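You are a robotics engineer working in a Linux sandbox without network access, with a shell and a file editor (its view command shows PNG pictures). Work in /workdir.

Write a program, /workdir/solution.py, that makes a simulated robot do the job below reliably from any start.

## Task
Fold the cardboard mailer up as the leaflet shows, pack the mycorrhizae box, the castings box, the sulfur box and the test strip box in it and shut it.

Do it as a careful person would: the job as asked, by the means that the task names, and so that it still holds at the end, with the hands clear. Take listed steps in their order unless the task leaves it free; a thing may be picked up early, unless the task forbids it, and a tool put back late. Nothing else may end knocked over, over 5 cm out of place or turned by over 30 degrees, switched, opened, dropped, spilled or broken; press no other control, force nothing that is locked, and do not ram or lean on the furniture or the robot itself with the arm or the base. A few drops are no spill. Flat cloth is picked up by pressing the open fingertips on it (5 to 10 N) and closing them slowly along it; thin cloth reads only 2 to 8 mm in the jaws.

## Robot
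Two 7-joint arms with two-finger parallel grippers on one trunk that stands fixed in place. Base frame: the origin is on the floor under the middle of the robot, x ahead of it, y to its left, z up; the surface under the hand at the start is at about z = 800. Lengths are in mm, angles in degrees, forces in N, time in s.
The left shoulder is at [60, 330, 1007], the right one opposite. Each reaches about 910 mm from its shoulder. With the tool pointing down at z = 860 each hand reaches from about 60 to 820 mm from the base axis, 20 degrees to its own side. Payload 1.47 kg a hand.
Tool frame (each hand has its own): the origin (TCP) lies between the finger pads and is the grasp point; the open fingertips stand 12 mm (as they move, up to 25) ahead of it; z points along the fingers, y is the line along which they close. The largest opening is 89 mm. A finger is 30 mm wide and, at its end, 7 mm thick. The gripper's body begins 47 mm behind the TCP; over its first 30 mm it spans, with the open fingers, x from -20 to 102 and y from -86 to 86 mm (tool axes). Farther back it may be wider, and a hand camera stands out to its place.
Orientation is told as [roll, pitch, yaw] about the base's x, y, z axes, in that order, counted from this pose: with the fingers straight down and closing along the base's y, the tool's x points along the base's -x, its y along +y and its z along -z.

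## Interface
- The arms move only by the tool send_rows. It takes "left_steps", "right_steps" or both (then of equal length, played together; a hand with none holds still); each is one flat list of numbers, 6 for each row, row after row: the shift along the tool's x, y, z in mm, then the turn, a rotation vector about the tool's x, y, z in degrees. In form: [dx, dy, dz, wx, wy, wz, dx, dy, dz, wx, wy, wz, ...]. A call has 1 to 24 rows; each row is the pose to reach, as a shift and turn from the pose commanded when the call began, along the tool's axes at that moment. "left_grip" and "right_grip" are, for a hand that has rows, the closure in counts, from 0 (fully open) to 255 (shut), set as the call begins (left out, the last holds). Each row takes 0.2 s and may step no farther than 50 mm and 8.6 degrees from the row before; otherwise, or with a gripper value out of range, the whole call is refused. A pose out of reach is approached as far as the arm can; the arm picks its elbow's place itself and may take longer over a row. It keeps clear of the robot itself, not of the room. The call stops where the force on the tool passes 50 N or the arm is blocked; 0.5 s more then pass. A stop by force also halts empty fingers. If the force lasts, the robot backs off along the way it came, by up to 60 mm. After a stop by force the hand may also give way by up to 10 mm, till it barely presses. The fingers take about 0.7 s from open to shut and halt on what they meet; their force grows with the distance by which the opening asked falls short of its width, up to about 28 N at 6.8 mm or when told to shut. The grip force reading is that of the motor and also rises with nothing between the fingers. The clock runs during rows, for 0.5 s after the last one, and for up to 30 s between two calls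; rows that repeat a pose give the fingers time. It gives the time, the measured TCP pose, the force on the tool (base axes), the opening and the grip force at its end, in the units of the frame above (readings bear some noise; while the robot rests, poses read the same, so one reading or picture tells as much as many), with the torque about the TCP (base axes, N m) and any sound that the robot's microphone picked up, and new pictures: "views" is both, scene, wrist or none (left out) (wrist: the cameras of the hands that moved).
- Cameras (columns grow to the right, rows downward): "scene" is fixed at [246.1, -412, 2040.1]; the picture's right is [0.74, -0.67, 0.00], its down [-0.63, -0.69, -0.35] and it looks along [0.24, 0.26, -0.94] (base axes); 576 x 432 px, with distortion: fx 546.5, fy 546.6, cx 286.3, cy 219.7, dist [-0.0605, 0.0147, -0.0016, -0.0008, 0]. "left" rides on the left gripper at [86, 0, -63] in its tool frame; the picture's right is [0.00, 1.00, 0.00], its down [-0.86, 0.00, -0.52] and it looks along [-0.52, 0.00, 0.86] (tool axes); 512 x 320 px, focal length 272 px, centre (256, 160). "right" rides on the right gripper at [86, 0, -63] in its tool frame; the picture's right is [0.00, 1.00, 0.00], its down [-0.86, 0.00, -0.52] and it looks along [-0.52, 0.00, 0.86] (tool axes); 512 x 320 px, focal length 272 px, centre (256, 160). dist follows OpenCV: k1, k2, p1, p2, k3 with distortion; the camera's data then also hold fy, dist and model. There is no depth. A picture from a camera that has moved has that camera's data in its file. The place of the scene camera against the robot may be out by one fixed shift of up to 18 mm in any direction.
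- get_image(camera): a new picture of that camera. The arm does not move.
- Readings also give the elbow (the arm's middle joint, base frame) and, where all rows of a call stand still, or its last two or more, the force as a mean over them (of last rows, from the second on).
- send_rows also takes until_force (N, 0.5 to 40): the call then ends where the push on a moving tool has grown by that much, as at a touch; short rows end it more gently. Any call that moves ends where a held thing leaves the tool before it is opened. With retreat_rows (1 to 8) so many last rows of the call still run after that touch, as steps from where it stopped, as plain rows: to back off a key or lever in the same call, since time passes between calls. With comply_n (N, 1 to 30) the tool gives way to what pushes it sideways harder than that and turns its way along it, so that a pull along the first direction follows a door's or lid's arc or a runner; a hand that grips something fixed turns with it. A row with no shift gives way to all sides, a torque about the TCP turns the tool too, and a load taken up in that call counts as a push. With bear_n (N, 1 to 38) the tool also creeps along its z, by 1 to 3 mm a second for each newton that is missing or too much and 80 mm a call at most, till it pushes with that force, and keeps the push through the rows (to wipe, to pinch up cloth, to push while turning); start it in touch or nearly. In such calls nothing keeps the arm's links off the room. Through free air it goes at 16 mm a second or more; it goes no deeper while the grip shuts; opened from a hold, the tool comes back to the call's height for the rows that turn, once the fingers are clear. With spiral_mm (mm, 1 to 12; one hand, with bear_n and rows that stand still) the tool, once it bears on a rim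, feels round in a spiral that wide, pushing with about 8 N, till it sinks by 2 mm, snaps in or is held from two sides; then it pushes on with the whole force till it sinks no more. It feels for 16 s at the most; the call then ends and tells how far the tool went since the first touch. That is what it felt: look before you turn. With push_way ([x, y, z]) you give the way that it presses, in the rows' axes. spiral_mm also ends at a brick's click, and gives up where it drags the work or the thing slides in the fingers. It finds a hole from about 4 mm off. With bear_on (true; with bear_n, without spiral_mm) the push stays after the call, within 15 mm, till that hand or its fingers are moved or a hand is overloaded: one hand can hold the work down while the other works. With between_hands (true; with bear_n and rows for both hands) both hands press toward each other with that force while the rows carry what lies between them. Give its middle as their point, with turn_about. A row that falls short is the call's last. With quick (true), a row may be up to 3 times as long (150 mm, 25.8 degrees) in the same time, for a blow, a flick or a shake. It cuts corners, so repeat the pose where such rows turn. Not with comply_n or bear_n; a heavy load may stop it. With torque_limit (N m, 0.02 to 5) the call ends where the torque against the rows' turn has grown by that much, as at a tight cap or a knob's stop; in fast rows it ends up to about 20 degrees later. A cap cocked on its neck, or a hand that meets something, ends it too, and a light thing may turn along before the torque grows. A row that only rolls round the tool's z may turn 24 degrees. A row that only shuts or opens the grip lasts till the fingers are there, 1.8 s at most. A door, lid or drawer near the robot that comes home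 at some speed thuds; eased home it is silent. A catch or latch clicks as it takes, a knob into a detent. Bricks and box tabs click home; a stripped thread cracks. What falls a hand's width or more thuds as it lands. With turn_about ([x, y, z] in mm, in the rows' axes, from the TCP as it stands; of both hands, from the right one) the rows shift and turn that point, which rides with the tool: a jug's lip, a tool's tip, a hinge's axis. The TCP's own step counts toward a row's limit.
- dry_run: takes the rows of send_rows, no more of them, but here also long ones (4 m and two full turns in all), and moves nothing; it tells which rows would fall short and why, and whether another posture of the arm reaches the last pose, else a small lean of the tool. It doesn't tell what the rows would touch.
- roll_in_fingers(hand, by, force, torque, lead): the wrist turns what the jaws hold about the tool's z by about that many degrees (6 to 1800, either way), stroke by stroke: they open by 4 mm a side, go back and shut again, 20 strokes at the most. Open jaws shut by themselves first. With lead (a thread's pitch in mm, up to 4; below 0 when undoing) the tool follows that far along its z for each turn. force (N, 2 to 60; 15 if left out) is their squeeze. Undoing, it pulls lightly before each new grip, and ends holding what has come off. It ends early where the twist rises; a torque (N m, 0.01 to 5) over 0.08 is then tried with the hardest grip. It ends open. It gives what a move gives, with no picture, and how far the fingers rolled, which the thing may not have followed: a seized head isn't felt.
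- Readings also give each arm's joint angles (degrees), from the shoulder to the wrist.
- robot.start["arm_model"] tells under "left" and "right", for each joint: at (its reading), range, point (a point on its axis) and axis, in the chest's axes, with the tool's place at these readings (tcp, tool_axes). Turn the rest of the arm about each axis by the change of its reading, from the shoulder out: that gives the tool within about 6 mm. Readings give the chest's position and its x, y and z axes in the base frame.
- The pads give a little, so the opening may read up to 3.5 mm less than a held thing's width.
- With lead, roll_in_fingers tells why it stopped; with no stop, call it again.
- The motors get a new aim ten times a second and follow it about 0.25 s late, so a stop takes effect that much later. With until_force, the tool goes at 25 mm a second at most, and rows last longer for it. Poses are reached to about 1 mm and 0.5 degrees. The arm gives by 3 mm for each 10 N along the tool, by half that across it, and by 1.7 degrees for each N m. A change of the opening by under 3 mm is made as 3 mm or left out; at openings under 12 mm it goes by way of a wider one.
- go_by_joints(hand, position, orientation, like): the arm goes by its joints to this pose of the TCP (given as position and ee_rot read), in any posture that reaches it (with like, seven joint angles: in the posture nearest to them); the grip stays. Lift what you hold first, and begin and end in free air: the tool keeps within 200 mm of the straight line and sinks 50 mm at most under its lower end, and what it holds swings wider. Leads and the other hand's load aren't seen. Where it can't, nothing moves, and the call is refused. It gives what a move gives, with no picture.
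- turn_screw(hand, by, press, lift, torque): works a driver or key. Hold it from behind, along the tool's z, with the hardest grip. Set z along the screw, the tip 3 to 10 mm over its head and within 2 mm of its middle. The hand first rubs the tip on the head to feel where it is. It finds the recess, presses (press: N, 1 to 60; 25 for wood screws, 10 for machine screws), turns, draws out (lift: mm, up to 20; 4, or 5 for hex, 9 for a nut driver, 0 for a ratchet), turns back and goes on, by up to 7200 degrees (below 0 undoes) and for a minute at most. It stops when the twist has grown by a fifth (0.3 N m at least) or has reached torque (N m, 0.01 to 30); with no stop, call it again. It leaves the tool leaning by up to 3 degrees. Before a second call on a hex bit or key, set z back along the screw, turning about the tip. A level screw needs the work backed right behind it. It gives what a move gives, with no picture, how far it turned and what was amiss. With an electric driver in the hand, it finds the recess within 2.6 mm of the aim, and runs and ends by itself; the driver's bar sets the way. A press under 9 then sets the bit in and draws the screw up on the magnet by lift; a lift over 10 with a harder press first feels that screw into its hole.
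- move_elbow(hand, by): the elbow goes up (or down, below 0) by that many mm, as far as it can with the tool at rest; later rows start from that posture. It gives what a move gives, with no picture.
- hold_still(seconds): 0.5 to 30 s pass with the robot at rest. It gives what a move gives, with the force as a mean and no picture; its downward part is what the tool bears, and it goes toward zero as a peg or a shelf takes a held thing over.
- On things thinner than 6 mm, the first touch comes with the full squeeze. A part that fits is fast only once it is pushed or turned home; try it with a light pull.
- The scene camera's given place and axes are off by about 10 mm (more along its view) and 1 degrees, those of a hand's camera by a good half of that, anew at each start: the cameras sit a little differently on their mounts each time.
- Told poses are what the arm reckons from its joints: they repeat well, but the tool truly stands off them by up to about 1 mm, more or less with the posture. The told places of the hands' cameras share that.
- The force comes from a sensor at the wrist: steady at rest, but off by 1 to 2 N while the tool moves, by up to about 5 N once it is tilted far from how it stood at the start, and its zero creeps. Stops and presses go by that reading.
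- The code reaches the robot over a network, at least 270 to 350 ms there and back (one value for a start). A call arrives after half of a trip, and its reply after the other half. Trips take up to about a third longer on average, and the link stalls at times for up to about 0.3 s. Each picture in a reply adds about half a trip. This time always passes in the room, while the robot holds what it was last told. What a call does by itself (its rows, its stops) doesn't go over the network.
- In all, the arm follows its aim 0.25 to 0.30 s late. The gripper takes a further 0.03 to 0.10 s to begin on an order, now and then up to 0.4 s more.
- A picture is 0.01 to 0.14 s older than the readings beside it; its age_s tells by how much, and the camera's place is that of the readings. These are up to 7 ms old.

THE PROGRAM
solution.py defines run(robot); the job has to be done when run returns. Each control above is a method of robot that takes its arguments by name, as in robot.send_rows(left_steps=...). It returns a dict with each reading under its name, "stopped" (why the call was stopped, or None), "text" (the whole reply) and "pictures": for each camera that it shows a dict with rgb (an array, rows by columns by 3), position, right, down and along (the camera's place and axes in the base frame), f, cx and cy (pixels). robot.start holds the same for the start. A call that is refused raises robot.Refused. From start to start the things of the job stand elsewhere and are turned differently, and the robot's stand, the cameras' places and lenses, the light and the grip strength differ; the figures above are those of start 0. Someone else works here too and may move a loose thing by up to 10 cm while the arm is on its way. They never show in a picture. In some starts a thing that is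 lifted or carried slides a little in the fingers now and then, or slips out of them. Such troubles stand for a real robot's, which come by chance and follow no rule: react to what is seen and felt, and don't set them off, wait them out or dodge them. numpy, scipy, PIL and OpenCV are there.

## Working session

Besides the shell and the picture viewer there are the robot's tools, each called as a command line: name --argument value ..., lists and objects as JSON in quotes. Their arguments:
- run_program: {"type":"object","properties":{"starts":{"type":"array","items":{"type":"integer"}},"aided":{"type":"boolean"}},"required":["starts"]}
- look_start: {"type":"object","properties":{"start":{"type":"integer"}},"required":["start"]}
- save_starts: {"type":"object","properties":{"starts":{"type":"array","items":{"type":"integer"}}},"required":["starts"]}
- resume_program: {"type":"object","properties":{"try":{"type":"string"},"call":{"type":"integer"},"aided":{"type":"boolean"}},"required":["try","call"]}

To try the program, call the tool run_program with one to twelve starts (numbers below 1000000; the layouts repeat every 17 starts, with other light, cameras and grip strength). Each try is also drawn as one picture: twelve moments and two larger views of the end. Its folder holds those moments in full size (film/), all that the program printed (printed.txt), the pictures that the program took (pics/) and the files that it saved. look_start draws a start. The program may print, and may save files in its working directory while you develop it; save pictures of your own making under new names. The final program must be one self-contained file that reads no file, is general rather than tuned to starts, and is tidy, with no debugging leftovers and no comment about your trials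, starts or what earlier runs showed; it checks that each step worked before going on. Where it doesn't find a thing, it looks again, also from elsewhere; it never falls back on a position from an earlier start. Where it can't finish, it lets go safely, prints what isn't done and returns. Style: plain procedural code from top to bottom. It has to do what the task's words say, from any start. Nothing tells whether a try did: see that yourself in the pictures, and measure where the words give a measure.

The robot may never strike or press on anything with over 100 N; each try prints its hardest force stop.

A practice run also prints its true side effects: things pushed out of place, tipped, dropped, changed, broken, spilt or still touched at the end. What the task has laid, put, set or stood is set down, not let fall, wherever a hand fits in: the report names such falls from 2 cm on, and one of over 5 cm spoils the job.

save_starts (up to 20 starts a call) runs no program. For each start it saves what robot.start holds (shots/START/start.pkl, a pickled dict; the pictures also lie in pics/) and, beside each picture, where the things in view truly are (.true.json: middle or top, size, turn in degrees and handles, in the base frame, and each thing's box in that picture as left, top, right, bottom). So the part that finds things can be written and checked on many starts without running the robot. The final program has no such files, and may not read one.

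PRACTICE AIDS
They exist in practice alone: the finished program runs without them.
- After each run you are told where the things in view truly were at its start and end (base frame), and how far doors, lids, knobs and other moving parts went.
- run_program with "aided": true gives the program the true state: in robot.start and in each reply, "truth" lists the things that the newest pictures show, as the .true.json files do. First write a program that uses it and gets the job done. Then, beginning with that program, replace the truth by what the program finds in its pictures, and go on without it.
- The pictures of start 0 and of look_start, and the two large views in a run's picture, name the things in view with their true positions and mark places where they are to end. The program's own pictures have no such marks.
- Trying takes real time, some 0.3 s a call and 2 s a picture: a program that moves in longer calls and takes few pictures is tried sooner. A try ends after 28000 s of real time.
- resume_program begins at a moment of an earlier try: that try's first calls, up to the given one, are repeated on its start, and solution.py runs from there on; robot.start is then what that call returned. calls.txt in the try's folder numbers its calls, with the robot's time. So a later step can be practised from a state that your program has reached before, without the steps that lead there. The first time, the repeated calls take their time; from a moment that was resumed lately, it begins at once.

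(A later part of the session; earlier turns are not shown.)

```bash
cd /workdir && cat src/d_steps.py
```

```text
# ---------------------------------------------------------------- the flat blank

def survey(robot):
    """Finds the blank and the boxes, and from views round the blank how each hand camera sits on its mount."""
    for attempt in range(3):
        KNOWN.update(x=550, y=0, yaw=0)
        if attempt:
            for s in HAND:
                swing(robot, s, tip(-250 + 70 * attempt, s * 180, 280))
        if any(search(take_view(robot, s), mailer_solids, card_tint, '', TABLE, 250, range(-48, 49, 4)) > 0.5 for s in HAND):
            break
    else:
        raise RuntimeError('the mailer is not to be seen')
    views = []
    for u, z, yaw, lean_u, lean_v in ((-90, 210, 0, 0, 5), (0, 170, 270, -10, 8), (30, 150, 90, -10, 20)):
        for s in HAND:
            swing(robot, s, turned(tip(u, s * 180, z, s * yaw, lean_u, s * lean_v), np.zeros(3), 0, 0, -KNOWN['yaw']))
        views += [take_view(robot, s) for s in HAND]
    loose = {(word, k): spread for word in HAND.values() for k, spread in enumerate([5, 5, 5, 0.6, 0.6, 0.6, 0.7, 0.7])}
    loose.update(x=20, y=20, yaw=5)
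    if fit(views, mailer_solids, card_tint, loose, (24, 16, 8, 4, 3, 3)) < 0.7:
        raise RuntimeError('the views of the flat mailer do not agree')
    for name in BOXES:
        any(find_box(view, name, (KNOWN['x'] - 20, KNOWN['y'] + s * 250), 190) for s, view in zip(HAND, views))


def square_up(robot):
    """Draws the blank nearer, square to the robot and midway between the boxes, with a finger behind each side flap."""
    sides = [[place[1] for place in PLACES.values() if s * (place[1] - KNOWN['y']) > 0] for s in HAND]
    y = (min(sides[0]) + max(sides[1])) / 2 if all(sides) else KNOWN['y']
    x = min(KNOWN['x'] - 15, max(515, KNOWN['x'] - 82))
    for s in HAND:
        swing(robot, s, tip(70, s * 175, 170, s * 90))
    move(robot, {s: [tip(68, s * 160, 10, s * 90)] for s in HAND}, 0)
    move(robot, {s: [tip(68, s * 160, -0.8, s * 90), tip(59.5, s * 154.5, -0.8, s * 90)] for s in HAND}, step=3)
    ways = {s: [] for s in HAND}
    for part in np.linspace(0, 1, 16)[1:]:
        middle = to_mailer([KNOWN['x'] + (x - KNOWN['x']) * part, KNOWN['y'] + (y - KNOWN['y']) * min(1, 2 * part), TABLE])
        for s in HAND:
            pose = turned(tip(59.5, s * 154.5, -0.8, s * 90), np.zeros(3), 0, 0, -KNOWN['yaw'] * min(1, 1.3 * part))
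            ways[s].append(shifted(pose, *middle))
    move(robot, ways, step=8)
    KNOWN.update(x=x - 3, y=y, yaw=0)
    move(robot, {s: [tip(69, s * 158, 2, s * 90), tip(69, s * 175, 120, s * 90), standby(s, s * 90)] for s in HAND})
    look(robot, 1, {})
    require(abs(KNOWN['yaw']) < 10, 'the blank does not lie square')


# ---------------------------------------------------------------- front and back walls

def raise_front_edge(robot, s):
    """Drags the front edge up with the side of a fingertip, till its crease gives enough to get a finger under it."""
    def at(u, z, lean=6):
        return tip(u, s * 30, z, s * 90, -lean, 0, (0, s * 22.5, reach(45)))

    def arc(angle):
        sine, cosine = sincos(angle)
        return at(51.2 - 149 * cosine, 149 * sine - 1, np.interp(angle, [20, 62], [6, 32]))

    go(robot, s, [at(-110, 60), at(-110, 20)], 45)
    catch_edge(robot, s, at(-110, 0), arc(0))
    go(robot, s, [arc(angle) for angle in range(2, 63, 2)])
    go(robot, s, [arc(angle) for angle in range(62, 37, -2)] + [at(-117, 65, 32)], step=8)


def fold_front(robot):
    s = -1 if KNOWN['y'] > 0 else 1

    def behind(angle):
        sine, cosine = sincos(angle)
        return tip(-52 - 40 * cosine - 8.5 * sine, s * 30, 1.5 + 40 * sine - 8.5 * cosine, s * 90,
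                   -np.interp(angle, [90, 140], [40, 30]))

    swing(robot, s, tip(-125, s * 220, 170, s * 90))
    swing(robot, -s, tip(78, -s * 10, 130, -s * 180, 12))
    if KNOWN['front'] < 30:
        hold(robot, -s, 78, -s * 10, -s * 180, 12, 0, 72)
    if KNOWN['front'] < 30 and KNOWN['back'] < 15:
        raise_front_edge(robot, s)
    else:
        go(robot, s, [tip(-125, s * 30, 65, s * 90, -35)], 0)
    go(robot, s, [tip(-115, s * 30, 16, s * 90, -35), behind(30)], 0, step=8)
    lift(robot, -s, 80)
    go(robot, -s, [tip(0, 0, 75, -s * 180, 20)])
    hold(robot, -s, 0, 0, -s * 180, 20, 0, 72, 45)
    go(robot, s, [behind(angle) for angle in range(30, 151, 5)])
    wait(robot, 10)
    go(robot, s, [behind(angle) for angle in range(140, 69, -10)] + [tip(-110, s * 30, 55, s * 90, -40), tip(-100, s * 200, 150, s * 90)])
    lift(robot, -s, 150)
    go(robot, -s, [standby(-s, -s * 180)])
    look(robot, s, {'front': 82, 'back': 24})
    require(KNOWN['front'] > 70, 'the front wall does not stand')


def under_lid(s, angle):
    """The shut fingers under the lid, which stands at this angle in line with the back wall."""
    sine, cosine = sincos(angle)
    radius, lean = np.interp(angle, [20, 60], [120, 110]), np.interp(angle, [12, 35], [50, 65])
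    v = np.interp(angle, [12, 20, 40, 60, 90, 115], [108, 104, 88, 88, 68, 55])
    gap = 1.5 + 9 * sine + (118 - v) / np.tan(np.radians(lean)) * cosine * np.interp(angle, [60, 90], [1, 0])
    place = np.array([51.5 + radius * cosine + gap * sine, s * v, max(1.5 + radius * sine - gap * cosine, 26)])
    return turned(tip(*place, s * 90, 0, s * lean, (15, 0, 25)), place, 0, 0, -s * np.interp(angle, [55, 90, 135], [0, 38, 32]))


def fold_back(robot):
    s = 1 if KNOWN['y'] > 0 else -1
    swing(robot, s, standby(s, s * 90))
    swing(robot, -s, tip(5, 0, 170, 0, -15))
    go(robot, -s, [tip(5, 0, 50, 0, -10), tip(0, 0, 18, 0, -10)], 72, step=20)
    hold(robot, -s, -15, 0, 0, -15, 0, 72)
    first = under_lid(s, 10)
    go(robot, s, [tip(60, s * 200, 130, s * 90, 0, s * 50), shifted(first, 0, s * 40, 50), shifted(first, 0, s * 25, 0), first], 0, step=20)
    go(robot, s, [under_lid(s, angle) for angle in range(15, 106, 5)])
    go(robot, s, [under_lid(s, angle) for angle in range(100, 39, -5)])
    lift(robot, -s)
    go(robot, -s, [standby(-s)])
    swing(robot, -s, standby(-s, -s * 270))
    go(robot, -s, [tip(0, -s * 160, 130, -s * 270, 0, -s * 20)])
    hold(robot, -s, 0, -s * 160, -s * 270, 0, -s * 20, 72)
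    go(robot, s, [under_lid(s, angle) for angle in [*range(45, 136, 5), 139]])
    wait(robot, 10)
    go(robot, s, [under_lid(s, angle) for angle in range(135, 54, -5)] + [shifted(under_lid(s, 55), 0, s * 70, 30), standby(s, s * 90)])
    lift(robot, -s, 150)
    go(robot, -s, [standby(-s, -s * 270)])
    look(robot, -s, {'back': 85, 'lid': 2, 'front': KNOWN['front']})
    require(KNOWN['back'] > 70, 'the back wall does not stand')


# ---------------------------------------------------------------- ears and side walls

def hold_floor(robot, s):
    swing(robot, s, standby(s))
    go(robot, s, [tip(-12, s * 110, 170, 0, -5, s * 20)])
    hold(robot, s, -12, s * 45, 0, 0, s * 20, 0, 20)


def leave_floor(robot, s):
    lift(robot, s, 150)
    go(robot, s, [standby(s)])


def fold_ears(robot, s):
    """Sweeps both ears of one side in, past their resting angle."""
    # Each pose: inward from the wall, outward from the ear's crease, lean away from the ear, lean outward.
    sweeps = {1: [(-30, 35, 20, 45), (0, 35, 15, 45), (18, 28, 0, 45), (30, 15, -12, 35), (30, -20, -18, 22)],
              -1: [(-30, 35, 20, 20), (0, 35, 18, 20), (18, 28, 8, 20), (30, 15, 0, 20), (30, -20, 0, 20)]}
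    swing(robot, s, standby(s))
    hold_floor(robot, -s)
    for end, sweep in sweeps.items():
        way = [tip(end * (53.5 - inward), s * (85 + outward), 15, 0, end * away, s * lean) for inward, outward, away, lean in sweep]
        go(robot, s, [shifted(way[0], 0, s * 80, 120), shifted(way[0], 0, s * 40, 90), shifted(way[0], end * 10, s * 10, 15), way[0]][end < 0:], 0, step=25)
        go(robot, s, way[1:], step=5, twist=5)
        wait(robot, 5)
        go(robot, s, [way[3], way[2], shifted(way[2], 0, s * 40, 90)], step=15)
    go(robot, s, [standby(s)])
    leave_floor(robot, -s)
    look(robot, s, {HAND[s] + ' front ear': 84, HAND[s] + ' back ear': 84})
    require(min(KNOWN[HAND[s] + ' front ear'], KNOWN[HAND[s] + ' back ear']) > 65, 'an ear does not stay in')


def flap_point(wall, lining, along, rim=8):
    """(inward, up) from the side wall's crease of a point along the lining; the angles count from the table."""
    return sum(length * np.array([-sincos(angle)[1], sincos(angle)[0]])
               for length, angle in ((53, wall), (6.7, wall + rim), (along, lining))) + [0, 1.5]


def at_side(s, inward, z, lean, width=0, finger=0, u=-10):
    """The outer (1) or inner (-1) fingertip, or the middle between them, at a place counted from the side wall's crease."""
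    return tip(u, s * (88.3 - inward), z, 0, 0, s * lean, (0, s * finger * width / 2, reach(width)))


def behind_lining(s, wall, bend, along, lean, u=-10):
    """The outer fingertip against the back of the lining, which is bent by so much against the wall."""
    sine, cosine = sincos(wall + bend)
    inward, z = flap_point(wall, wall + bend, along, 11)
    return at_side(s, inward - 1.5 * sine, z - 1.5 * cosine, lean, 28, 1, u)


def raise_side(robot, s):
    """Drags the side flap's edge up, takes the lining in the jaws and stands the wall up with it."""
    def edge(v, z, lean=6):
        return at_side(s, 88.3 - v, z, lean, 45, 1, -26)

    def arc(angle):
        sine, cosine = sincos(angle)
        return edge(144.5 + 46 * cosine, 46 * sine - 1, np.interp(angle, [20, 70], [6, 30]))

    def holding(wall, lining, width=0, finger=0):
        return at_side(s, *flap_point(wall, lining, 26), 90 - lining, width, finger, np.interp(wall, [0, 30], [-26, -20]))

    if KNOWN[HAND[s] + ' wall'] > 40:
        return
    (hold_floor if s < 0 else clamp_wall)(robot, -s)
    go(robot, s, [edge(203.5, 110), edge(203.5, 45)], 45)
    if KNOWN[HAND[s] + ' lining'] < 15:
        catch_edge(robot, s, edge(203.5, 0), arc(0))
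        go(robot, s, [arc(angle) for angle in range(5, 61, 5)])
        go(robot, s, [arc(50), edge(186, 38, 28)], step=8)
    go(robot, s, [edge(204, 26, 30), edge(204, 10, 30), edge(180, 12, 30), holding(0, 60, 45, 1)], step=8)
    go(robot, s, [holding(0, 60, 20, 1)] + [holding(0, 60)] * 4, 0)
    go(robot, s, [holding(wall, 60 + 0.9 * wall) for wall in range(5, 36, 5)])
    go(robot, s, [behind_lining(s, wall, 62 if wall > 35 else 56, 28, np.interp(wall, [35, 75], [0, 35]), np.interp(wall, [35, 60], [-20, -10]))
                  for wall in (35, 40, 50, 60, 70, 80, 90, 95)], 28)
    wait(robot, 5)
    go(robot, s, [behind_lining(s, wall, 55, 32, 35) for wall in (80, 65)]
       + [at_side(s, -50, 110, 35, 28, 1), at_side(s, -105, 115, 38, 40, -1), standby(s)])
    (leave_floor if s < 0 else let_go)(robot, -s)
    look(robot, s, {HAND[s] + ' wall': 55, HAND[s] + ' lining': 29})
    require(KNOWN[HAND[s] + ' wall'] > 40, 'a side wall does not rise')


def pinch_ears(robot, s):
    """Pinches both ears of one side and presses them down, which draws the front and back walls upright and holds the mailer."""
    def at(v, z, width=0):
        return tip(1.5, s * v, z, 0, -10, 0, (0, 0, reach(width)))

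    go(robot, s, [shifted(at(88, 140, 45), -30, 0, 0), at(88, 80, 45)], 45)
    go(robot, s, [at(88, 10, 45)], step=15)
    for stroke in (8.5, 4.4):
        go(robot, s, [at(85, 10)] * 3, 14)
        go(robot, s, [at(85, 21)] * 2)
        go(robot, s, [at(85, 21)] * 3, 0)
        goal, depth = present(s)[0][2] - stroke, 8
        for _ in range(6):
            missing = present(s)[0][2] - goal
            if missing < 0.5 or force_on(s)[2] > 28:
                break
            depth += min(1.1 * missing, 6)
            go(robot, s, [sunk(s, at(85, 21), depth)], step=3)
        if stroke > 8:
            ease_off(robot, s, 14)


def ease_off(robot, s, width):
    """Takes the push off what the jaws hold, then opens them."""
    pose = present(s)
    go(robot, s, [pose] * 2)
    go(robot, s, [pose] * 3, width)


def clamp_wall(robot, s, u=-5, lean=8, z=25):
    """Takes a finished side wall in the jaws and presses it onto the table."""
    pose = tip(u, s * 85, z, 0, -lean)
    go(robot, s, [shifted(pose, -40, s * 80, 110), shifted(pose, -20, 0, 65), shifted(pose, -6, 0, 38)], 28)
    go(robot, s, [pose], step=15)
    go(robot, s, [pose] * 4, 0)
    bear_down(robot, s, pose)


def let_go(robot, s):
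    ease_off(robot, s, 24)
    pose = present(s)
    go(robot, s, [shifted(pose, -6, 0, 40), shifted(pose, -30, 0, 70), standby(s)], step=25)


def roll_lining(robot, s):
    """Pushes the side wall upright and rolls its lining over the ears into the mailer."""
    sweep = [at_side(s, -58 * cosine - 6 * sine, 1.5 + 58 * sine - cosine, 40) for sine, cosine in map(sincos, range(40, 95, 5))]
    go(robot, s, [at_side(s, -100, 110, 40)] + sweep, 0, step=15)
    go(robot, s, [at_side(s, *place) for place in ((-2, 66, 15), (5, 68, 0), (8, 60, 0), (7, 54, 0), (4.5, 46, 0))], step=3)
    wait(robot, 4)
    go(robot, s, [at_side(s, 2, 58, 0), at_side(s, -20, 75, 10), at_side(s, -40, 110, 20)], step=10)
    go(robot, s, [standby(s)])
    KNOWN[HAND[s] + ' rim'] = 55


def slanted_at(s, inward, z, lean, width=30, u=16):
    """The outer pad's lowest corner at a place counted from the side wall's crease; the wrist leans toward the robot."""
    axes = turn(-s * lean, 0, 0) @ turn(0, -45, 0) @ turn(0, 0, 180) @ DOWN
    return np.array([u, s * (88.3 - inward), z]) - axes @ [-15, -s * width / 2, reach(width)], axes


def press_tab_home(robot, s):
    """Squeezes the lining against the wall, which brings its tab over the slot, and presses the rim with the palm."""
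    clear, astride = slanted_at(s, -70, 150, 10, u=-10), slanted_at(s, -1.5, 12, 0, 10)
    swing(robot, s, clear, True)
    if KNOWN[HAND[s] + ' wall'] > 80:
        go(robot, s, [slanted_at(s, -9, 75, 0), slanted_at(s, -9, 48, 0)], 30, step=15)
    else:
        go(robot, s, [slanted_at(s, -85, 90, 30), slanted_at(s, -52, 34, 30)], 30, step=15)
        go(robot, s, [slanted_at(s, -47 * cosine - 1.5 * sine, 1.5 + 47 * sine - 1.5 * cosine, 30)
                      for sine, cosine in map(sincos, range(40, 91, 10))], step=5)
    go(robot, s, [slanted_at(s, -1.5, 45, 0), slanted_at(s, -1.5, 18, 0)], step=3, twist=5)
    heard = go(robot, s, [slanted_at(s, -1.5, z, 0, width) for z, width in ((17, 22), (16, 14), (14, 12))] + [astride], 12)
    for _ in range(5):
        heard += go(robot, s, [astride] * 4, 0)
        heard += go(robot, s, [astride] * 3, 15)
        heard += go(robot, s, [shifted(astride, 0, 0, -24)], step=1.5, until_force=30)
        heard += go(robot, s, [astride])
        if 'click' in heard:
            break
    go(robot, s, [astride] * 3, 24)
    go(robot, s, [slanted_at(s, -1.5, 70, 0, 10), clear])
    swing(robot, s, standby(s))
    return 'click' in heard


def lock_side(robot, s):
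    """Rolls a side wall over its ears and locks it, while the other hand holds the opposite side."""
    side = HAND[s]
    (pinch_ears if s < 0 else clamp_wall)(robot, -s)
    if KNOWN[side + ' rim'] < 30:
        roll_lining(robot, s)
    clicked = press_tab_home(robot, s)
    let_go(robot, -s)
    KNOWN.update({side + ' front ear': 89.4, side + ' back ear': 89.4, side + ' rim': 91, side + ' lining': 88,
                  'front': 89.5, 'back': 89.5})
    look(robot, s, {side + ' wall': 89.5})
    require(KNOWN[side + ' wall'] > (75 if clicked else 84), 'the wall springs open')


# ---------------------------------------------------------------- packing

def box_at(name):
    return to_mailer([*PLACES[name][:2], TABLE])[:2]


def lies_inside(robot, s, name):
    """Looks into the mailer for a box."""
    go(robot, s, [standby(s), tip(-15, s * 20, 150)], 89)
    view = take_view(robot, s)
    go(robot, s, [standby(s)])
    locate(view, {})
    return find_box(view, name, (KNOWN['x'], KNOWN['y']), 70) > 0.2 and np.all(np.abs(box_at(name)) < [42, 72])


def seek_box(robot, name):
    """Looks for a box on both sides of the mailer and in it. Returns the side that it is on, or 0 for inside."""
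    first = 1 if name not in PLACES or box_at(name)[1] > 0 else -1
    for u, v, z in ((-110, 230, 170), (-190, 150, 230)):
        for s in (first, -first):
            go(robot, s, [tip(u, s * v, z)], 89)
            found = find_box(take_view(robot, s), name, to_base(tip(-20, s * 220, 0))[0], 230) > 0.3
            go(robot, s, [standby(s)])
            if found and np.any(np.abs(box_at(name)) > [55, 90]):
                return 1 if box_at(name)[1] > 0 else -1
            if lies_inside(robot, s, name):
                return 0
    raise RuntimeError('it is not to be seen')


def holding_box(u, v, z, yaw, lean):
    """The fingertips round a box's ends, their lowest corner z above the table, the wrist leaning toward the camera."""
    axes = turn(0, 0, yaw) @ turn(0, -lean, 0) @ DOWN
    return np.array([u, v, z + 15 * sincos(lean)[0]]) - axes[:, 2] * reach(62), axes


def pick_box(robot, s, name, lean):
    """Takes a box by its ends and brings it to the side of the mailer."""
    heading = (s * (PLACES[name][2] - KNOWN['yaw']) + 90) % 180
    if heading < 120 and s * box_at(name)[1] - 135 * sincos(heading)[0] < 110:
        heading += 180

    def over(z):
        change = (s * (PLACES[name][2] - KNOWN['yaw']) - heading) % 180 - 90
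        return holding_box(*box_at(name), z, s * (heading + change), lean)

    def beside(z):
        return [holding_box(-58, s * 260, z, s * heading * part, lean) for part in (0, 0.5, 1)]

    go(robot, s, beside(130) + [over(110)], 89)
    for z, radius in ((60, 130), (35, 30)):
        before = box_at(name)
        require(find_box(take_view(robot, s), name, PLACES[name], radius) > 0.3, 'it is not where it was')
        require(np.linalg.norm(box_at(name) - before) < 25, 'it has been moved')
        go(robot, s, [over(z)], 89 if z > 40 else 76)
    go(robot, s, [over(8)], step=5, until_force=8)
    require(not LAST['stopped'], 'the fingers come down on something')
    go(robot, s, [over(8)] * 4, 57)
    require(opening(s) > 59, 'the jaws shut on nothing')
    go(robot, s, [over(40)] + beside(40)[::-1], step=25)
    require(opening(s) > 59, 'it has slipped out of the jaws')


def pack_box(robot, name):
    s = seek_box(robot, name)
    if s == 0:
        return
    slots = [(u, side * 33, lean) for side in (s, -s) for u, lean in ((28, 20), (-17, 6))]
    u, v, lean = next((slot for slot in slots if all(np.any(np.abs(box_at(other) - slot[:2]) > [30, 50])
                                                     for other in PLACES if other != name)), slots[1])

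    def at(u, v, z):
        return holding_box(u, v, z, 0, lean)

    pick_box(robot, s, name, lean)
    go(robot, s, [at(-50, s * 160, 80), at(min(u, 15), 0.75 * v, 80)], step=25)
    require(opening(s) > 59, 'it has slipped out of the jaws')
    go(robot, s, [at(min(u, 20), 0.8 * v, 42), at(u, v, 34), at(u, v, 24)], step=5, until_force=10)
    ease_off(robot, s, 67)
    go(robot, s, [shifted(present(s), *offset) for offset in ((0, -0.06 * v, 8), (0, -0.25 * v, 21), (-15, -0.25 * v, 90))], step=15)
    require(lies_inside(robot, s, name), 'it is not in the mailer')


# ---------------------------------------------------------------- the lid

def at_tuck(s, bend=0, lid=0, back=0):
    """The jaws round the upright tuck flap from its side, turned with it, and drawn back along the fingers."""
    pose = tip(51.5, s * (32 + 0.79 * back), 176 + 0.62 * back, s * 90, 0, s * 52)
    return turned(turned(pose, np.array([51.5, 0, 153.7]), 0, -bend, 0), np.array([51.5, 0, 54.5]), 0, -lid, 0)


def take_tuck(robot, s):
    bend = KNOWN['tuck']
    swing(robot, s, standby(s, s * 90))
    go(robot, s, [at_tuck(s, bend, back=130), at_tuck(s, bend, back=60)], 36)
    go(robot, s, [at_tuck(s, bend)], step=15)
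    go(robot, s, [at_tuck(s, bend)] * 4, 0)
    require(opening(s) > 1, 'the jaws miss the tuck flap')


def release_tuck(robot, s, bend):
    go(robot, s, [at_tuck(s, bend)] * 3, 36)
    go(robot, s, [at_tuck(s, bend, back=60), at_tuck(s, bend, back=130)], step=20)
    go(robot, s, [standby(s, s * 90)])


def crease_wing(robot, s):
    """Sweeps a wing in past its resting angle while the other hand holds the lid by its tuck flap."""
    def behind(angle, gap=1.5):
        sine, cosine = sincos(angle)
        normal = np.array([cosine, s * sine, 0])
        place = np.array([51.5 - 30 * sine, s * (77 + 30 * cosine), 122]) + gap * normal
        pose = turned(tip(*place, s * 90, 0, s * 55, (15, 0, 25)), place, 0, 0, s * np.interp(angle, [0, 60, 150], [-18, 5, 18]))
        return onto(pose, place, normal)

    swing(robot, s, standby(s, s * 90))
    take_tuck(robot, -s)
    first = behind(0, 14)
    go(robot, s, [shifted(first, 0, s * 80, 50), shifted(first, 0, s * 30, 15)], 0)
    go(robot, s, [first] + [behind(angle) for angle in range(0, 151, 10)], step=10)
    wait(robot, 8)
    go(robot, s, [behind(angle) for angle in range(140, 59, -20)] + [shifted(behind(60), 0, s * 70, 40)], step=15)
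    go(robot, s, [standby(s, s * 90)])
    release_tuck(robot, -s, KNOWN['tuck'])
    look(robot, s, {HAND[s] + ' wing': 84, 'lid': KNOWN['lid']})
    require(KNOWN[HAND[s] + ' wing'] > 70, 'the wing does not stay in')


def crease_tuck(robot):
    s = -1 if KNOWN['y'] > 0 else 1
    take_tuck(robot, s)
    clamp_wall(robot, -s, -22, 12, 30)
    go(robot, s, [at_tuck(s, bend, -bend / 9) for bend in np.linspace(KNOWN['tuck'], 96, 13)])
    wait(robot, 8)
    go(robot, s, [at_tuck(s, bend) for bend in (90, 80, 70, 60)])
    release_tuck(robot, s, 60)
    let_go(robot, -s)
    look(robot, s, {'tuck': 55, 'lid': 1})
    require(KNOWN['tuck'] > 42, 'the tuck flap does not stay bent')


def astride_lid(s, lid, tuck):
    """The nearer fingertip on the tuck flap and the farther one on or over the lid, at these angles of theirs."""
    (sine, cosine), (tuck_sine, tuck_cosine) = sincos(lid), sincos(lid + tuck)
    crease, normal = np.array([51.5 - 99.2 * sine, 0, 54.5 + 99.2 * cosine]), np.array([tuck_cosine, 0, tuck_sine])
    place = crease + 30 * np.array([-tuck_sine, 0, tuck_cosine]) + 1.5 * normal
    lean = np.degrees(np.arcsin((1.5 + (crease - place) @ [cosine, 0, sine]) / 46)) + lid - 90
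    position, axes = tip(*place, s * 90, -max(lean, np.interp(lid, [0, 45], [12, -10])), 0, (0, s * 23, reach(46)))
    return position + normal * max(0, -7 * s * axes[:, 1] @ normal), axes


def on_lid(s, lid, along, width):
    """The farther fingertip on the lid, this far from its hinge."""
    sine, cosine = sincos(lid)
    return tip(51.5 - along * sine + 1.5 * cosine, 0, 54.5 + along * cosine + 1.5 * sine, s * 90, 0, 0, (0, -s * width / 2, reach(width)))


def shut_lid(robot):
    """Lowers the lid, steers the tuck flap in behind the front wall and presses the lid home; the other hand backs the mailer."""
    s = -1 if KNOWN['y'] > 0 else 1

    def backing(u, v, z):
        return tip(u, -s * v, z, -s * 180, 20, -s * 20, (-15, 0, reach(72)))

    swing(robot, -s, backing(-20, 220, 160))
    go(robot, -s, [backing(90, 190, 120)], 72)
    swing(robot, s, standby(s, s * 90))
    lid, tuck = KNOWN['lid'], KNOWN['tuck']
    first = astride_lid(s, lid, tuck)
    go(robot, s, [shifted(first, -30, s * 140, 45), shifted(first, 0, 0, 25)], 46)
    go(robot, s, [first], step=8)
    go(robot, s, [astride_lid(s, *pair) for pair in np.linspace((lid, tuck), (45, 62), 10)[1:]])
    go(robot, -s, [backing(85, 60, 50), backing(70, 0, 32), backing(60, 0, 32)], step=20)
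    go(robot, -s, [backing(53.5, 0, 32)], step=3)
    for way, width in (([astride_lid(s, *pair) for pair in ((48, 72), (51, 83), (54, 95), (57, 108))], None),
                       ([astride_lid(s, *pair) for pair in ((61, 110), (65, 108), (70, 103), (72, 102))], None),
                       ([on_lid(s, 72, 54, 70)], 70)):
        go(robot, s, way, width, step=3, twist=3)
        require(np.linalg.norm(force_on(s)) < 10, 'the lid catches on something')
    go(robot, s, [on_lid(s, angle, 54, 70) for angle in (78, 84, 90, 93)], step=3)
    go(robot, s, [on_lid(s, 80, 54, 70), on_lid(s, 82, 82, 70)], step=6)
    go(robot, s, [on_lid(s, 90, 82, 70), sunk(s, on_lid(s, 90, 82, 70), 5)], step=3)
    go(robot, s, [on_lid(s, 75, 82, 70), shifted(on_lid(s, 75, 82, 70), 0, s * 40, 50), standby(s, s * 90)], step=20)
    go(robot, -s, [backing(65, 0, 36), backing(85, 80, 70), backing(40, 210, 150), standby(-s, -s * 180)], step=20)
    KNOWN.update({'tuck': 91, 'left wing': 88.7, 'right wing': 88.7})
    look(robot, s, {'lid': 89})
    require(KNOWN['lid'] > 83, 'the lid does not stay shut')


# ---------------------------------------------------------------- the job

def withdraw(robot):
    """Frees what the jaws hold and draws both hands clear of the mailer, the higher one first."""
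    for s in sorted(HAND, key=lambda s: -measured(s)[0][2]):
        try:
            ease_off(robot, s, min(opening(s) + 14, 89))
            if present(s)[0][2] < 120 or s * present(s)[0][1] < 180:
                lift(robot, s, 110)
            position, axes = present(s)
            go(robot, s, [(np.array([position[0], s * 260, max(position[2], 170)]), axes), (standby(s)[0] + [-30, s * 50, 0], axes)])
            swing(robot, s, standby(s))
        except (RuntimeError, robot.Refused) as trouble:
            print(f'The {HAND[s]} hand is not clear: {trouble}')


def carry_out(robot, words, creases, step, *arguments):
    """Does a step; where it fails, lets go, looks how its creases stand and tries again."""
    for again in range(4):
        try:
            if again and creases:
                look(robot, -1 if 'right' in creases[0] else 1, {name: KNOWN[name] for name in creases})
            step(robot, *arguments)
            return True
        except (RuntimeError, robot.Refused) as trouble:
            print(f'Could not {words}: {trouble}')
            withdraw(robot)
    return False


def run(robot):
    LAST.update(robot.start)
    AIM.update({s: measured(s) for s in HAND})
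    steps = [('find the mailer', [], survey),
             ('square up the blank', ['front'], square_up),
             ('raise the front wall', ['front', 'back'], fold_front),
             ('raise the back wall', ['back'], fold_back)]
    steps += [(f'turn in the {side} ears', [side + ' front ear', side + ' back ear'], fold_ears, s) for s, side in HAND.items()]
    for s, side in reversed(HAND.items()):
        steps += [(f'raise the {side} wall', [side + ' wall', side + ' lining'], raise_side, s),
                  (f'lock the {side} wall', [side + ' wall', side + ' lining'], lock_side, s)]
    steps += [(f'pack the {name}', [], pack_box, name) for name in BOXES]
    steps += [(f'fold the {side} wing', [side + ' wing', 'lid'], crease_wing, s) for s, side in HAND.items()]
    steps += [('fold the tuck flap', ['tuck', 'lid'], crease_tuck), ('shut the lid', ['lid', 'tuck'], shut_lid)]
    for number, step in enumerate(steps):
        if not carry_out(robot, *step):
            print('Not done:', '; '.join(words for words, *_ in steps[number:]))
            return
    print('The mailer is folded, packed and shut.')
```

```bash
cd /workdir && ls runs/076_start23 runs/076_start23/pics | head -100; cat runs/076_start23/printed.txt; tail -130 runs/076_start23/calls.txt | cut -c1-200; cat dev/dbg.py dev/m9b.py
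```

```text
runs/076_start23:
calls.txt
film
film.png
pics
printed.txt
solution.py

runs/076_start23/pics:
000_left.json
000_left.png
000_right.json
000_right.png
000_scene.json
000_scene.png
001_left.json
001_left.png
004_left.json
004_left.png
005_right.json
005_right.png
010_left.json
010_left.png
011_right.json
011_right.png
015_left.json
015_left.png
017_right.json
017_right.png
029_left.json
029_left.png
069_left.json
069_left.png
103_left.json
103_left.png
128_left.json
128_left.png
153_right.json
153_right.png
177_right.json
177_right.png
219_right.json
219_right.png
244_left.json
244_left.png
274_left.json
274_left.png
277_left.json
277_left.png
280_left.json
280_left.png
283_left.json
283_left.png
300_left.json
300_left.png
305_left.json
305_left.png
307_left.json
307_left.png
318_left.json
318_left.png
323_left.json
323_left.png
325_left.json
325_left.png
336_left.json
336_left.png
340_left.json
340_left.png
Could not pack the mycorrhizae box: it has slipped out of the jaws
Could not pack the mycorrhizae box: it is not where it was
Could not pack the mycorrhizae box: it is not where it was
Could not pack the mycorrhizae box: it is not where it was
Not done: pack the mycorrhizae box; pack the castings box; pack the sulfur box; pack the test strip box; fold the left wing; fold the right wing; fold the tuck flap; shut the lid
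174 455.6 s go_by_joints
175 456.9 s send_rows
176 458.5 s send_rows
177 461.5 s send_rows
178 462.6 s go_by_joints
179 464.1 s send_rows
180 464.4 s get_image
181 466.2 s send_rows
182 468.4 s send_rows
183 470.0 s send_rows
184 471.6 s send_rows
185 473.2 s send_rows
186 475.1 s send_rows
187 476.1 s send_rows
188 477.5 s send_rows
189 479.4 s send_rows
190 482.6 s send_rows
191 484.2 s send_rows
192 487.5 s send_rows
193 489.4 s send_rows
194 491.7 s send_rows
195 494.7 s send_rows
196 500.5 s hold_still
197 504.5 s send_rows
198 505.8 s send_rows
199 507.2 s send_rows
200 510.1 s send_rows
201 512.0 s go_by_joints
202 513.5 s send_rows
203 513.9 s get_image
204 515.5 s send_rows
205 517.6 s send_rows
206 519.0 s send_rows
207 520.7 s send_rows
208 522.4 s send_rows
209 527.6 s send_rows
210 532.4 s send_rows
211 537.3 s hold_still
212 540.4 s send_rows
213 541.9 s send_rows
214 547.7 s go_by_joints
215 550.5 s send_rows
216 554.1 s send_rows
217 558.0 s send_rows
218 560.2 s send_rows
219 562.0 s send_rows
220 564.1 s send_rows
221 567.6 s send_rows
222 568.7 s send_rows
223 570.2 s send_rows
224 572.2 s send_rows
225 578.0 s go_by_joints
226 579.2 s send_rows
227 581.2 s send_rows
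228 584.1 s send_rows
229 585.2 s go_by_joints
230 586.7 s send_rows
231 587.0 s get_image
232 588.7 s send_rows
233 590.1 s send_rows
234 590.5 s get_image
235 592.1 s send_rows
236 596.8 s send_rows
237 597.1 s get_image
238 598.5 s send_rows
239 598.8 s get_image
240 600.6 s send_rows
241 602.6 s send_rows
242 604.8 s send_rows
243 609.2 s send_rows
244 611.6 s send_rows
245 613.5 s send_rows
246 614.7 s send_rows
247 616.4 s send_rows
248 617.8 s send_rows
249 619.3 s go_by_joints
250 620.5 s send_rows
251 621.9 s send_rows
252 624.0 s send_rows
253 626.6 s send_rows
254 628.2 s go_by_joints
255 629.4 s send_rows
256 629.9 s get_image
257 631.3 s send_rows
258 637.0 s send_rows
259 639.6 s send_rows
260 639.9 s get_image
261 642.1 s send_rows
262 642.4 s get_image
263 643.9 s send_rows
264 645.5 s send_rows
265 647.0 s send_rows
266 648.4 s go_by_joints
267 649.6 s send_rows
268 651.1 s send_rows
269 653.1 s send_rows
270 655.1 s send_rows
271 659.2 s go_by_joints
272 660.5 s send_rows
273 660.8 s get_image
274 662.3 s send_rows
275 668.7 s send_rows
276 670.9 s send_rows
277 671.2 s get_image
278 672.7 s send_rows
279 673.0 s get_image
280 674.4 s send_rows
281 676.0 s send_rows
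282 677.5 s send_rows
283 678.8 s go_by_joints
284 680.1 s send_rows
285 681.6 s send_rows
286 683.6 s send_rows
287 686.0 s send_rows
288 690.1 s go_by_joints
289 691.3 s send_rows
290 691.7 s get_image
291 693.1 s send_rows
292 698.8 s send_rows
293 701.1 s send_rows
294 701.4 s get_image
295 702.8 s send_rows
296 704.4 s send_rows
297 705.9 s send_rows
298 707.2 s go_by_joints
299 708.4 s send_rows
300 709.9 s send_rows
301 711.9 s send_rows
302 714.3 s send_rows
303 718.4 s go_by_joints


# ======== practice layer
import sys, pickle, traceback, os
_LOG = open('log.txt', 'w')
def _log(*a):
    _LOG.write(' '.join(str(x) for x in a) + '\n'); _LOG.flush()
_TN = {'front wall': 'front', 'back wall': 'back', 'lid': 'lid', 'tuck flap': 'tuck'}
for _w in ('left', 'right'):
    _TN.update({_w + ' ' + a: _w + ' ' + b for a, b in (('front ear', 'front ear'), ('back ear', 'back ear'), ('lid wing', 'wing'), ('outer wall', 'wall'), ('wall top', 'rim'), ('inner wall', 'lining'))})
def _short(n): return {'front': 'F', 'back': 'B', 'lid': 'LID', 'tuck': 'TUCK'}.get(n) or n[0] + {'front ear': 'fe', 'back ear': 'be', 'wing': 'wg', 'wall': 'w', 'rim': 'rim', 'lining': 'lin'}[n.split(' ', 1)[1]]
_TRUE = {}; _SHOWN = {}; _VIEWS = []; _N = [0]; _BOX = {}
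def _f(a): return '(' + ','.join('%.0f' % x if abs(x) > 9.5 else '%.1f' % x for x in a).replace('-0.0', '0').replace('0.0,', '0,') + ')'
def _truth(r):
    for t in r.get('truth', []):
        n = t['name'].replace('cardboard mailer ', '')
        if 'now' in t and n in _TN: _TRUE[_TN[n]] = t['now']
        if t['name'] == 'cardboard mailer' and 'centre' in t: _TRUE.update(x=t['centre'][0], y=t['centre'][1], yaw=(t['yaw'] + 270) % 360 - 180, tilt=t['tilt'])
        if n in BOXES and 'centre' in t: _BOX[n] = (*t['centre'], t['yaw'], t['tilt'])
def _caller():
    f = sys._getframe(2); names = []
    while f:
        if f.f_code.co_name not in ('move', 'send', 'go', 'call', '<genexpr>', '<listcomp>', 'take_view', 'wait') and not f.f_code.co_name.startswith('_'): names.append('%s:%d' % (f.f_code.co_name, f.f_lineno))
        f = f.f_back
    return names[0]
class _Proxy:
    def __init__(self, robot):
        self.robot = robot; self.Refused = robot.Refused; self.start = dict(robot.start); self.start.setdefault('arm_model', _MODEL)
    def __getattr__(self, name):
        def call(**kw):
            who = _caller()
            with open('state.pkl', 'ab') as f: pickle.dump((_N[0], dict(KNOWN), dict(PLACES), dict(AIM), dict(_TRUE), dict(_BOX)), f)
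            try: r = getattr(self.robot, name)(**kw)
            except self.Refused as e:
                _log('REFUSED', who, name, str(e)[:300]); raise
            _N[0] += 1; _truth(r); LAST.update(r); o = '%d %s' % (_N[0], who)
            for s, h in HAND.items():
                if h + '_steps' in kw or kw.get('hand') == h:
                    p, R = present(s); o += ' %s%s' % (h[0].upper(), _f(p + R[:, 2] * reach(opening(s))))
                    if np.linalg.norm(r[h + '_force']) > 1: o += ' F' + _f(r[h + '_force'])
                    o += ' w%.0f' % opening(s)
                    if name == 'go_by_joints': o += ' J%s' % np.round(r[h + '_joint angles']).astype(int).tolist() + (' WANTED %s' % np.round(kw['like']).astype(int).tolist() if np.abs(np.array(kw['like']) - r[h + '_joint angles']).max() > 15 else '')
                elif np.linalg.norm(r.get(h + '_force', 0)) > 4: o += ' [%s %s]' % (h[0], _f(r[h + '_force']))
            for n in PANELS:
                if n in _TRUE and abs(_TRUE[n] - _SHOWN.get(n, 0)) > 1.2: _SHOWN[n] = _TRUE[n]; o += ' %s=%.0f' % (_short(n), _TRUE[n])
            if 'x' in _TRUE:
                now = np.array([_TRUE[k] for k in ('x', 'y', 'yaw', 'tilt')])
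                if np.abs(now - _SHOWN.get('at', 0)).max() > 1.5: _SHOWN['at'] = now; o += ' @%s' % now.astype(int).tolist()
            note = [l for l in r['text'].split('\n') if l and not l.startswith(('t:', 'left_', 'right_', 'chest', 'left joints', 'right joints', 'stops so far'))]
            if note and name != 'get_image': o += ' NOTE ' + ' '.join(note)[:260]
            _log(o)
            return r
        return call
_take_view, _locate, _find_box, _look, _survey = take_view, locate, find_box, look, survey
def take_view(robot, s):
    v = _take_view(robot, s); v['n'] = _N[0]
    pic = {k: x for k, x in LAST['pictures'][HAND[s]].items()}; pic['rgb'] = cv2.imencode('.png', pic['rgb'])[1]
    with open('views.pkl', 'ab') as f:
        pickle.dump(dict(n=_N[0], who=[x.name for x in traceback.extract_stack()[-5:-1]], s=s, pic=pic, known=dict(KNOWN), places=dict(PLACES), true=dict(_TRUE), box=dict(_BOX), last={k: x for k, x in LAST.items() if k.startswith(('left_', 'right_'))}), f)
    return v
def _err():
    return _f([KNOWN[k] - _TRUE[k] for k in ('x', 'y', 'yaw')]) if 'x' in _TRUE else _f([KNOWN[k] for k in ('x', 'y', 'yaw')])
_fit = fit; _Q = [0]
def fit(*a):
    _Q[0] = _fit(*a); return _Q[0]
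def locate(view, creases):
    ok = _locate(view, creases)
    _log('   SEEN', ok, '%.2f' % _Q[0], 'err', _err(), ' '.join('%s=%.0f/%.0f' % (_short(n), KNOWN[n], _TRUE.get(n, -99)) for n in PANELS if n in creases or abs(KNOWN[n] - _TRUE.get(n, KNOWN[n])) > 5))
    if _HELP and 'x' in _TRUE:
        if not ok or max(abs(KNOWN[k] - _TRUE[k]) for k in ('x', 'y', 'yaw')) > 2.5: KNOWN.update({k: _TRUE[k] for k in ('x', 'y', 'yaw')}); _log('   HELPED')
        KNOWN.update({n: _TRUE[n] for n in PANELS if n in _TRUE and abs(KNOWN[n] - _TRUE[n]) > 5})
        return True
    return ok
_carry_out = carry_out
def carry_out(robot, words, *a):
    if _FROM[0] and _FROM[0] not in words: return True
    _FROM[0] = None; _log('==', words, 't=%.0f' % LAST['t'])
    ok = _carry_out(robot, words, *a)
    if _UPTO and _UPTO in words: raise SystemExit
    return ok
def print(*a): _log('!!', *a); sys.stdout.write(' '.join(map(str, a))[:200] + '\n')
def find_box(view, name, *a):
    q = _find_box(view, name, *a); t = _BOX.get(name)
    if q: _log('   BOX', name[:4], '%.2f' % q, 'at', _f(to_mailer([*PLACES[name][:2], 800])[:2]), *(('err', _f([*(PLACES[name][:2] - t[:2]), (PLACES[name][2] - t[3] + 90) % 180 - 90]), 'z', t[2], 'tilt', t[4]) if t else ()))
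    else: _log('   BOX', name[:4], 'not found')
    return q
def survey(robot):
    _survey(robot); _log('   SURVEY err', _err(), np.round([[KNOWN[w, k] for k in range(8)] for w in HAND.values()], 1).tolist())
def _resume(robot, run, n):
    with open('/workdir/runs/%s/state.pkl' % run, 'rb') as f:
        while True:
            st = pickle.load(f)
            if st[0] == n: break
    KNOWN.update(st[1]); PLACES.update(st[2]); LAST.update(robot.start); _N[0] = n
    AIM.update(st[3] if len(st) > 3 else {s: measured(s) for s in HAND})
    if len(st) > 4: _TRUE.update(st[4]); _BOX.update(st[5]); _SHOWN.update(st[4])
_run = run
def run(robot):
    _truth(robot.start); robot = _Proxy(robot)
    try: _main(robot)
    except SystemExit: pass
    except Exception: _log(traceback.format_exc())
    _log('END', ' '.join('%s=%.0f' % (_short(n), _TRUE[n]) for n in PANELS if n in _TRUE), {n[:4]: _f([*to_mailer(b[:3]), b[4]]) for n, b in _BOX.items()})
def _from(run_name, n, words):
    def main(robot):
        _resume(robot, run_name, n); _FROM[0] = words; keep = dict(AIM); _run(robot)
    return main
_main = _run; _HELP = False; _FROM = [None]; _UPTO = None
_MODEL = {'left': {'at': [63.6, -34.5, -24.66, 118.48, -13.76, 93.37, -137.86], 'range': [[-175.0, 175.0], [-116.0, 118.0], [-175.0, 175.0], [-3.0, 181.0], [-175.0, 175.0], [-95.0, 178.0], [-175.0, 175.0]], 'point': [[60.0, 330.0, 0.0], [60.0, 330.0, 0.0], [-13.8, 478.7, 241.5], [23.3, 453.2, 268.5], [286.2, 240.8, 364.0], [286.2, 240.8, 364.0], [342.7, 190.0, 267.1]], 'axis': [[0.0, 0.0, -1.0], [0.8957, 0.4446, 0.0], [0.2518, -0.5073, -0.8241], [0.6611, 0.7121, -0.2364], [-0.7413, 0.6685, -0.0594], [0.6696, 0.7427, 0.0011], [-0.0011, -0.0004, 1.0]], 'slides': [False, False, False, False, False, False, False], 'tcp': [342.9, 190.0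, 117.3], 'tool_axes': [[-1.0, -0.0018, -0.0011], [-0.0018, 1.0, 0.0004], [0.0011, 0.0004, -1.0]]}, 'right': {'at': [45.85, -8.82, -16.71, 114.41, -2.65, 74.06, -149.93], 'range': [[-175.0, 175.0], [-116.0, 118.0], [-175.0, 175.0], [-3.0, 181.0], [-175.0, 175.0], [-95.0, 178.0], [-175.0, 175.0]], 'point': [[60.0, -330.0, 0.0], [60.0, -330.0, 0.0], [28.7, -362.2, 289.5], [74.1, -337.1, 297.2], [379.4, -164.6, 277.6], [379.4, -164.6, 277.6], [445.2, -126.6, 180.6]], 'axis': [[0.0, 0.0, 1.0], [-0.7175, 0.6965, 0.0], [-0.1068, -0.1101, 0.9882], [-0.4893, 0.871, 0.0441], [0.8323, 0.4815, -0.2747], [-0.5008, 0.8656, -0.0003], [0.0, -0.0003, -1.0]], 'slides': [False, False, False, False, False, False, False], 'tcp': [445.2, -126.6, 30.8], 'tool_axes': [[-1.0, 0.0003, 0.0], [0.0003, 1.0, -0.0003], [0.0, -0.0003, -1.0]]}}
```

```bash
cd /workdir && python3 -c "
import cv2, numpy as np
fs=['277','280','283','300','305','307']
im=[cv2.imread('runs/076_start23/pics/%s_left.png'%f) for f in fs]
for i,f in zip(im,fs): cv2.putText(i,f,(5,20),0,0.7,(0,0,255),2)
cv2.imwrite('v/s23.png',np.vstack([np.hstack(im[:3]),np.hstack(im[3:])]))
"
```

```text
(no output)
```

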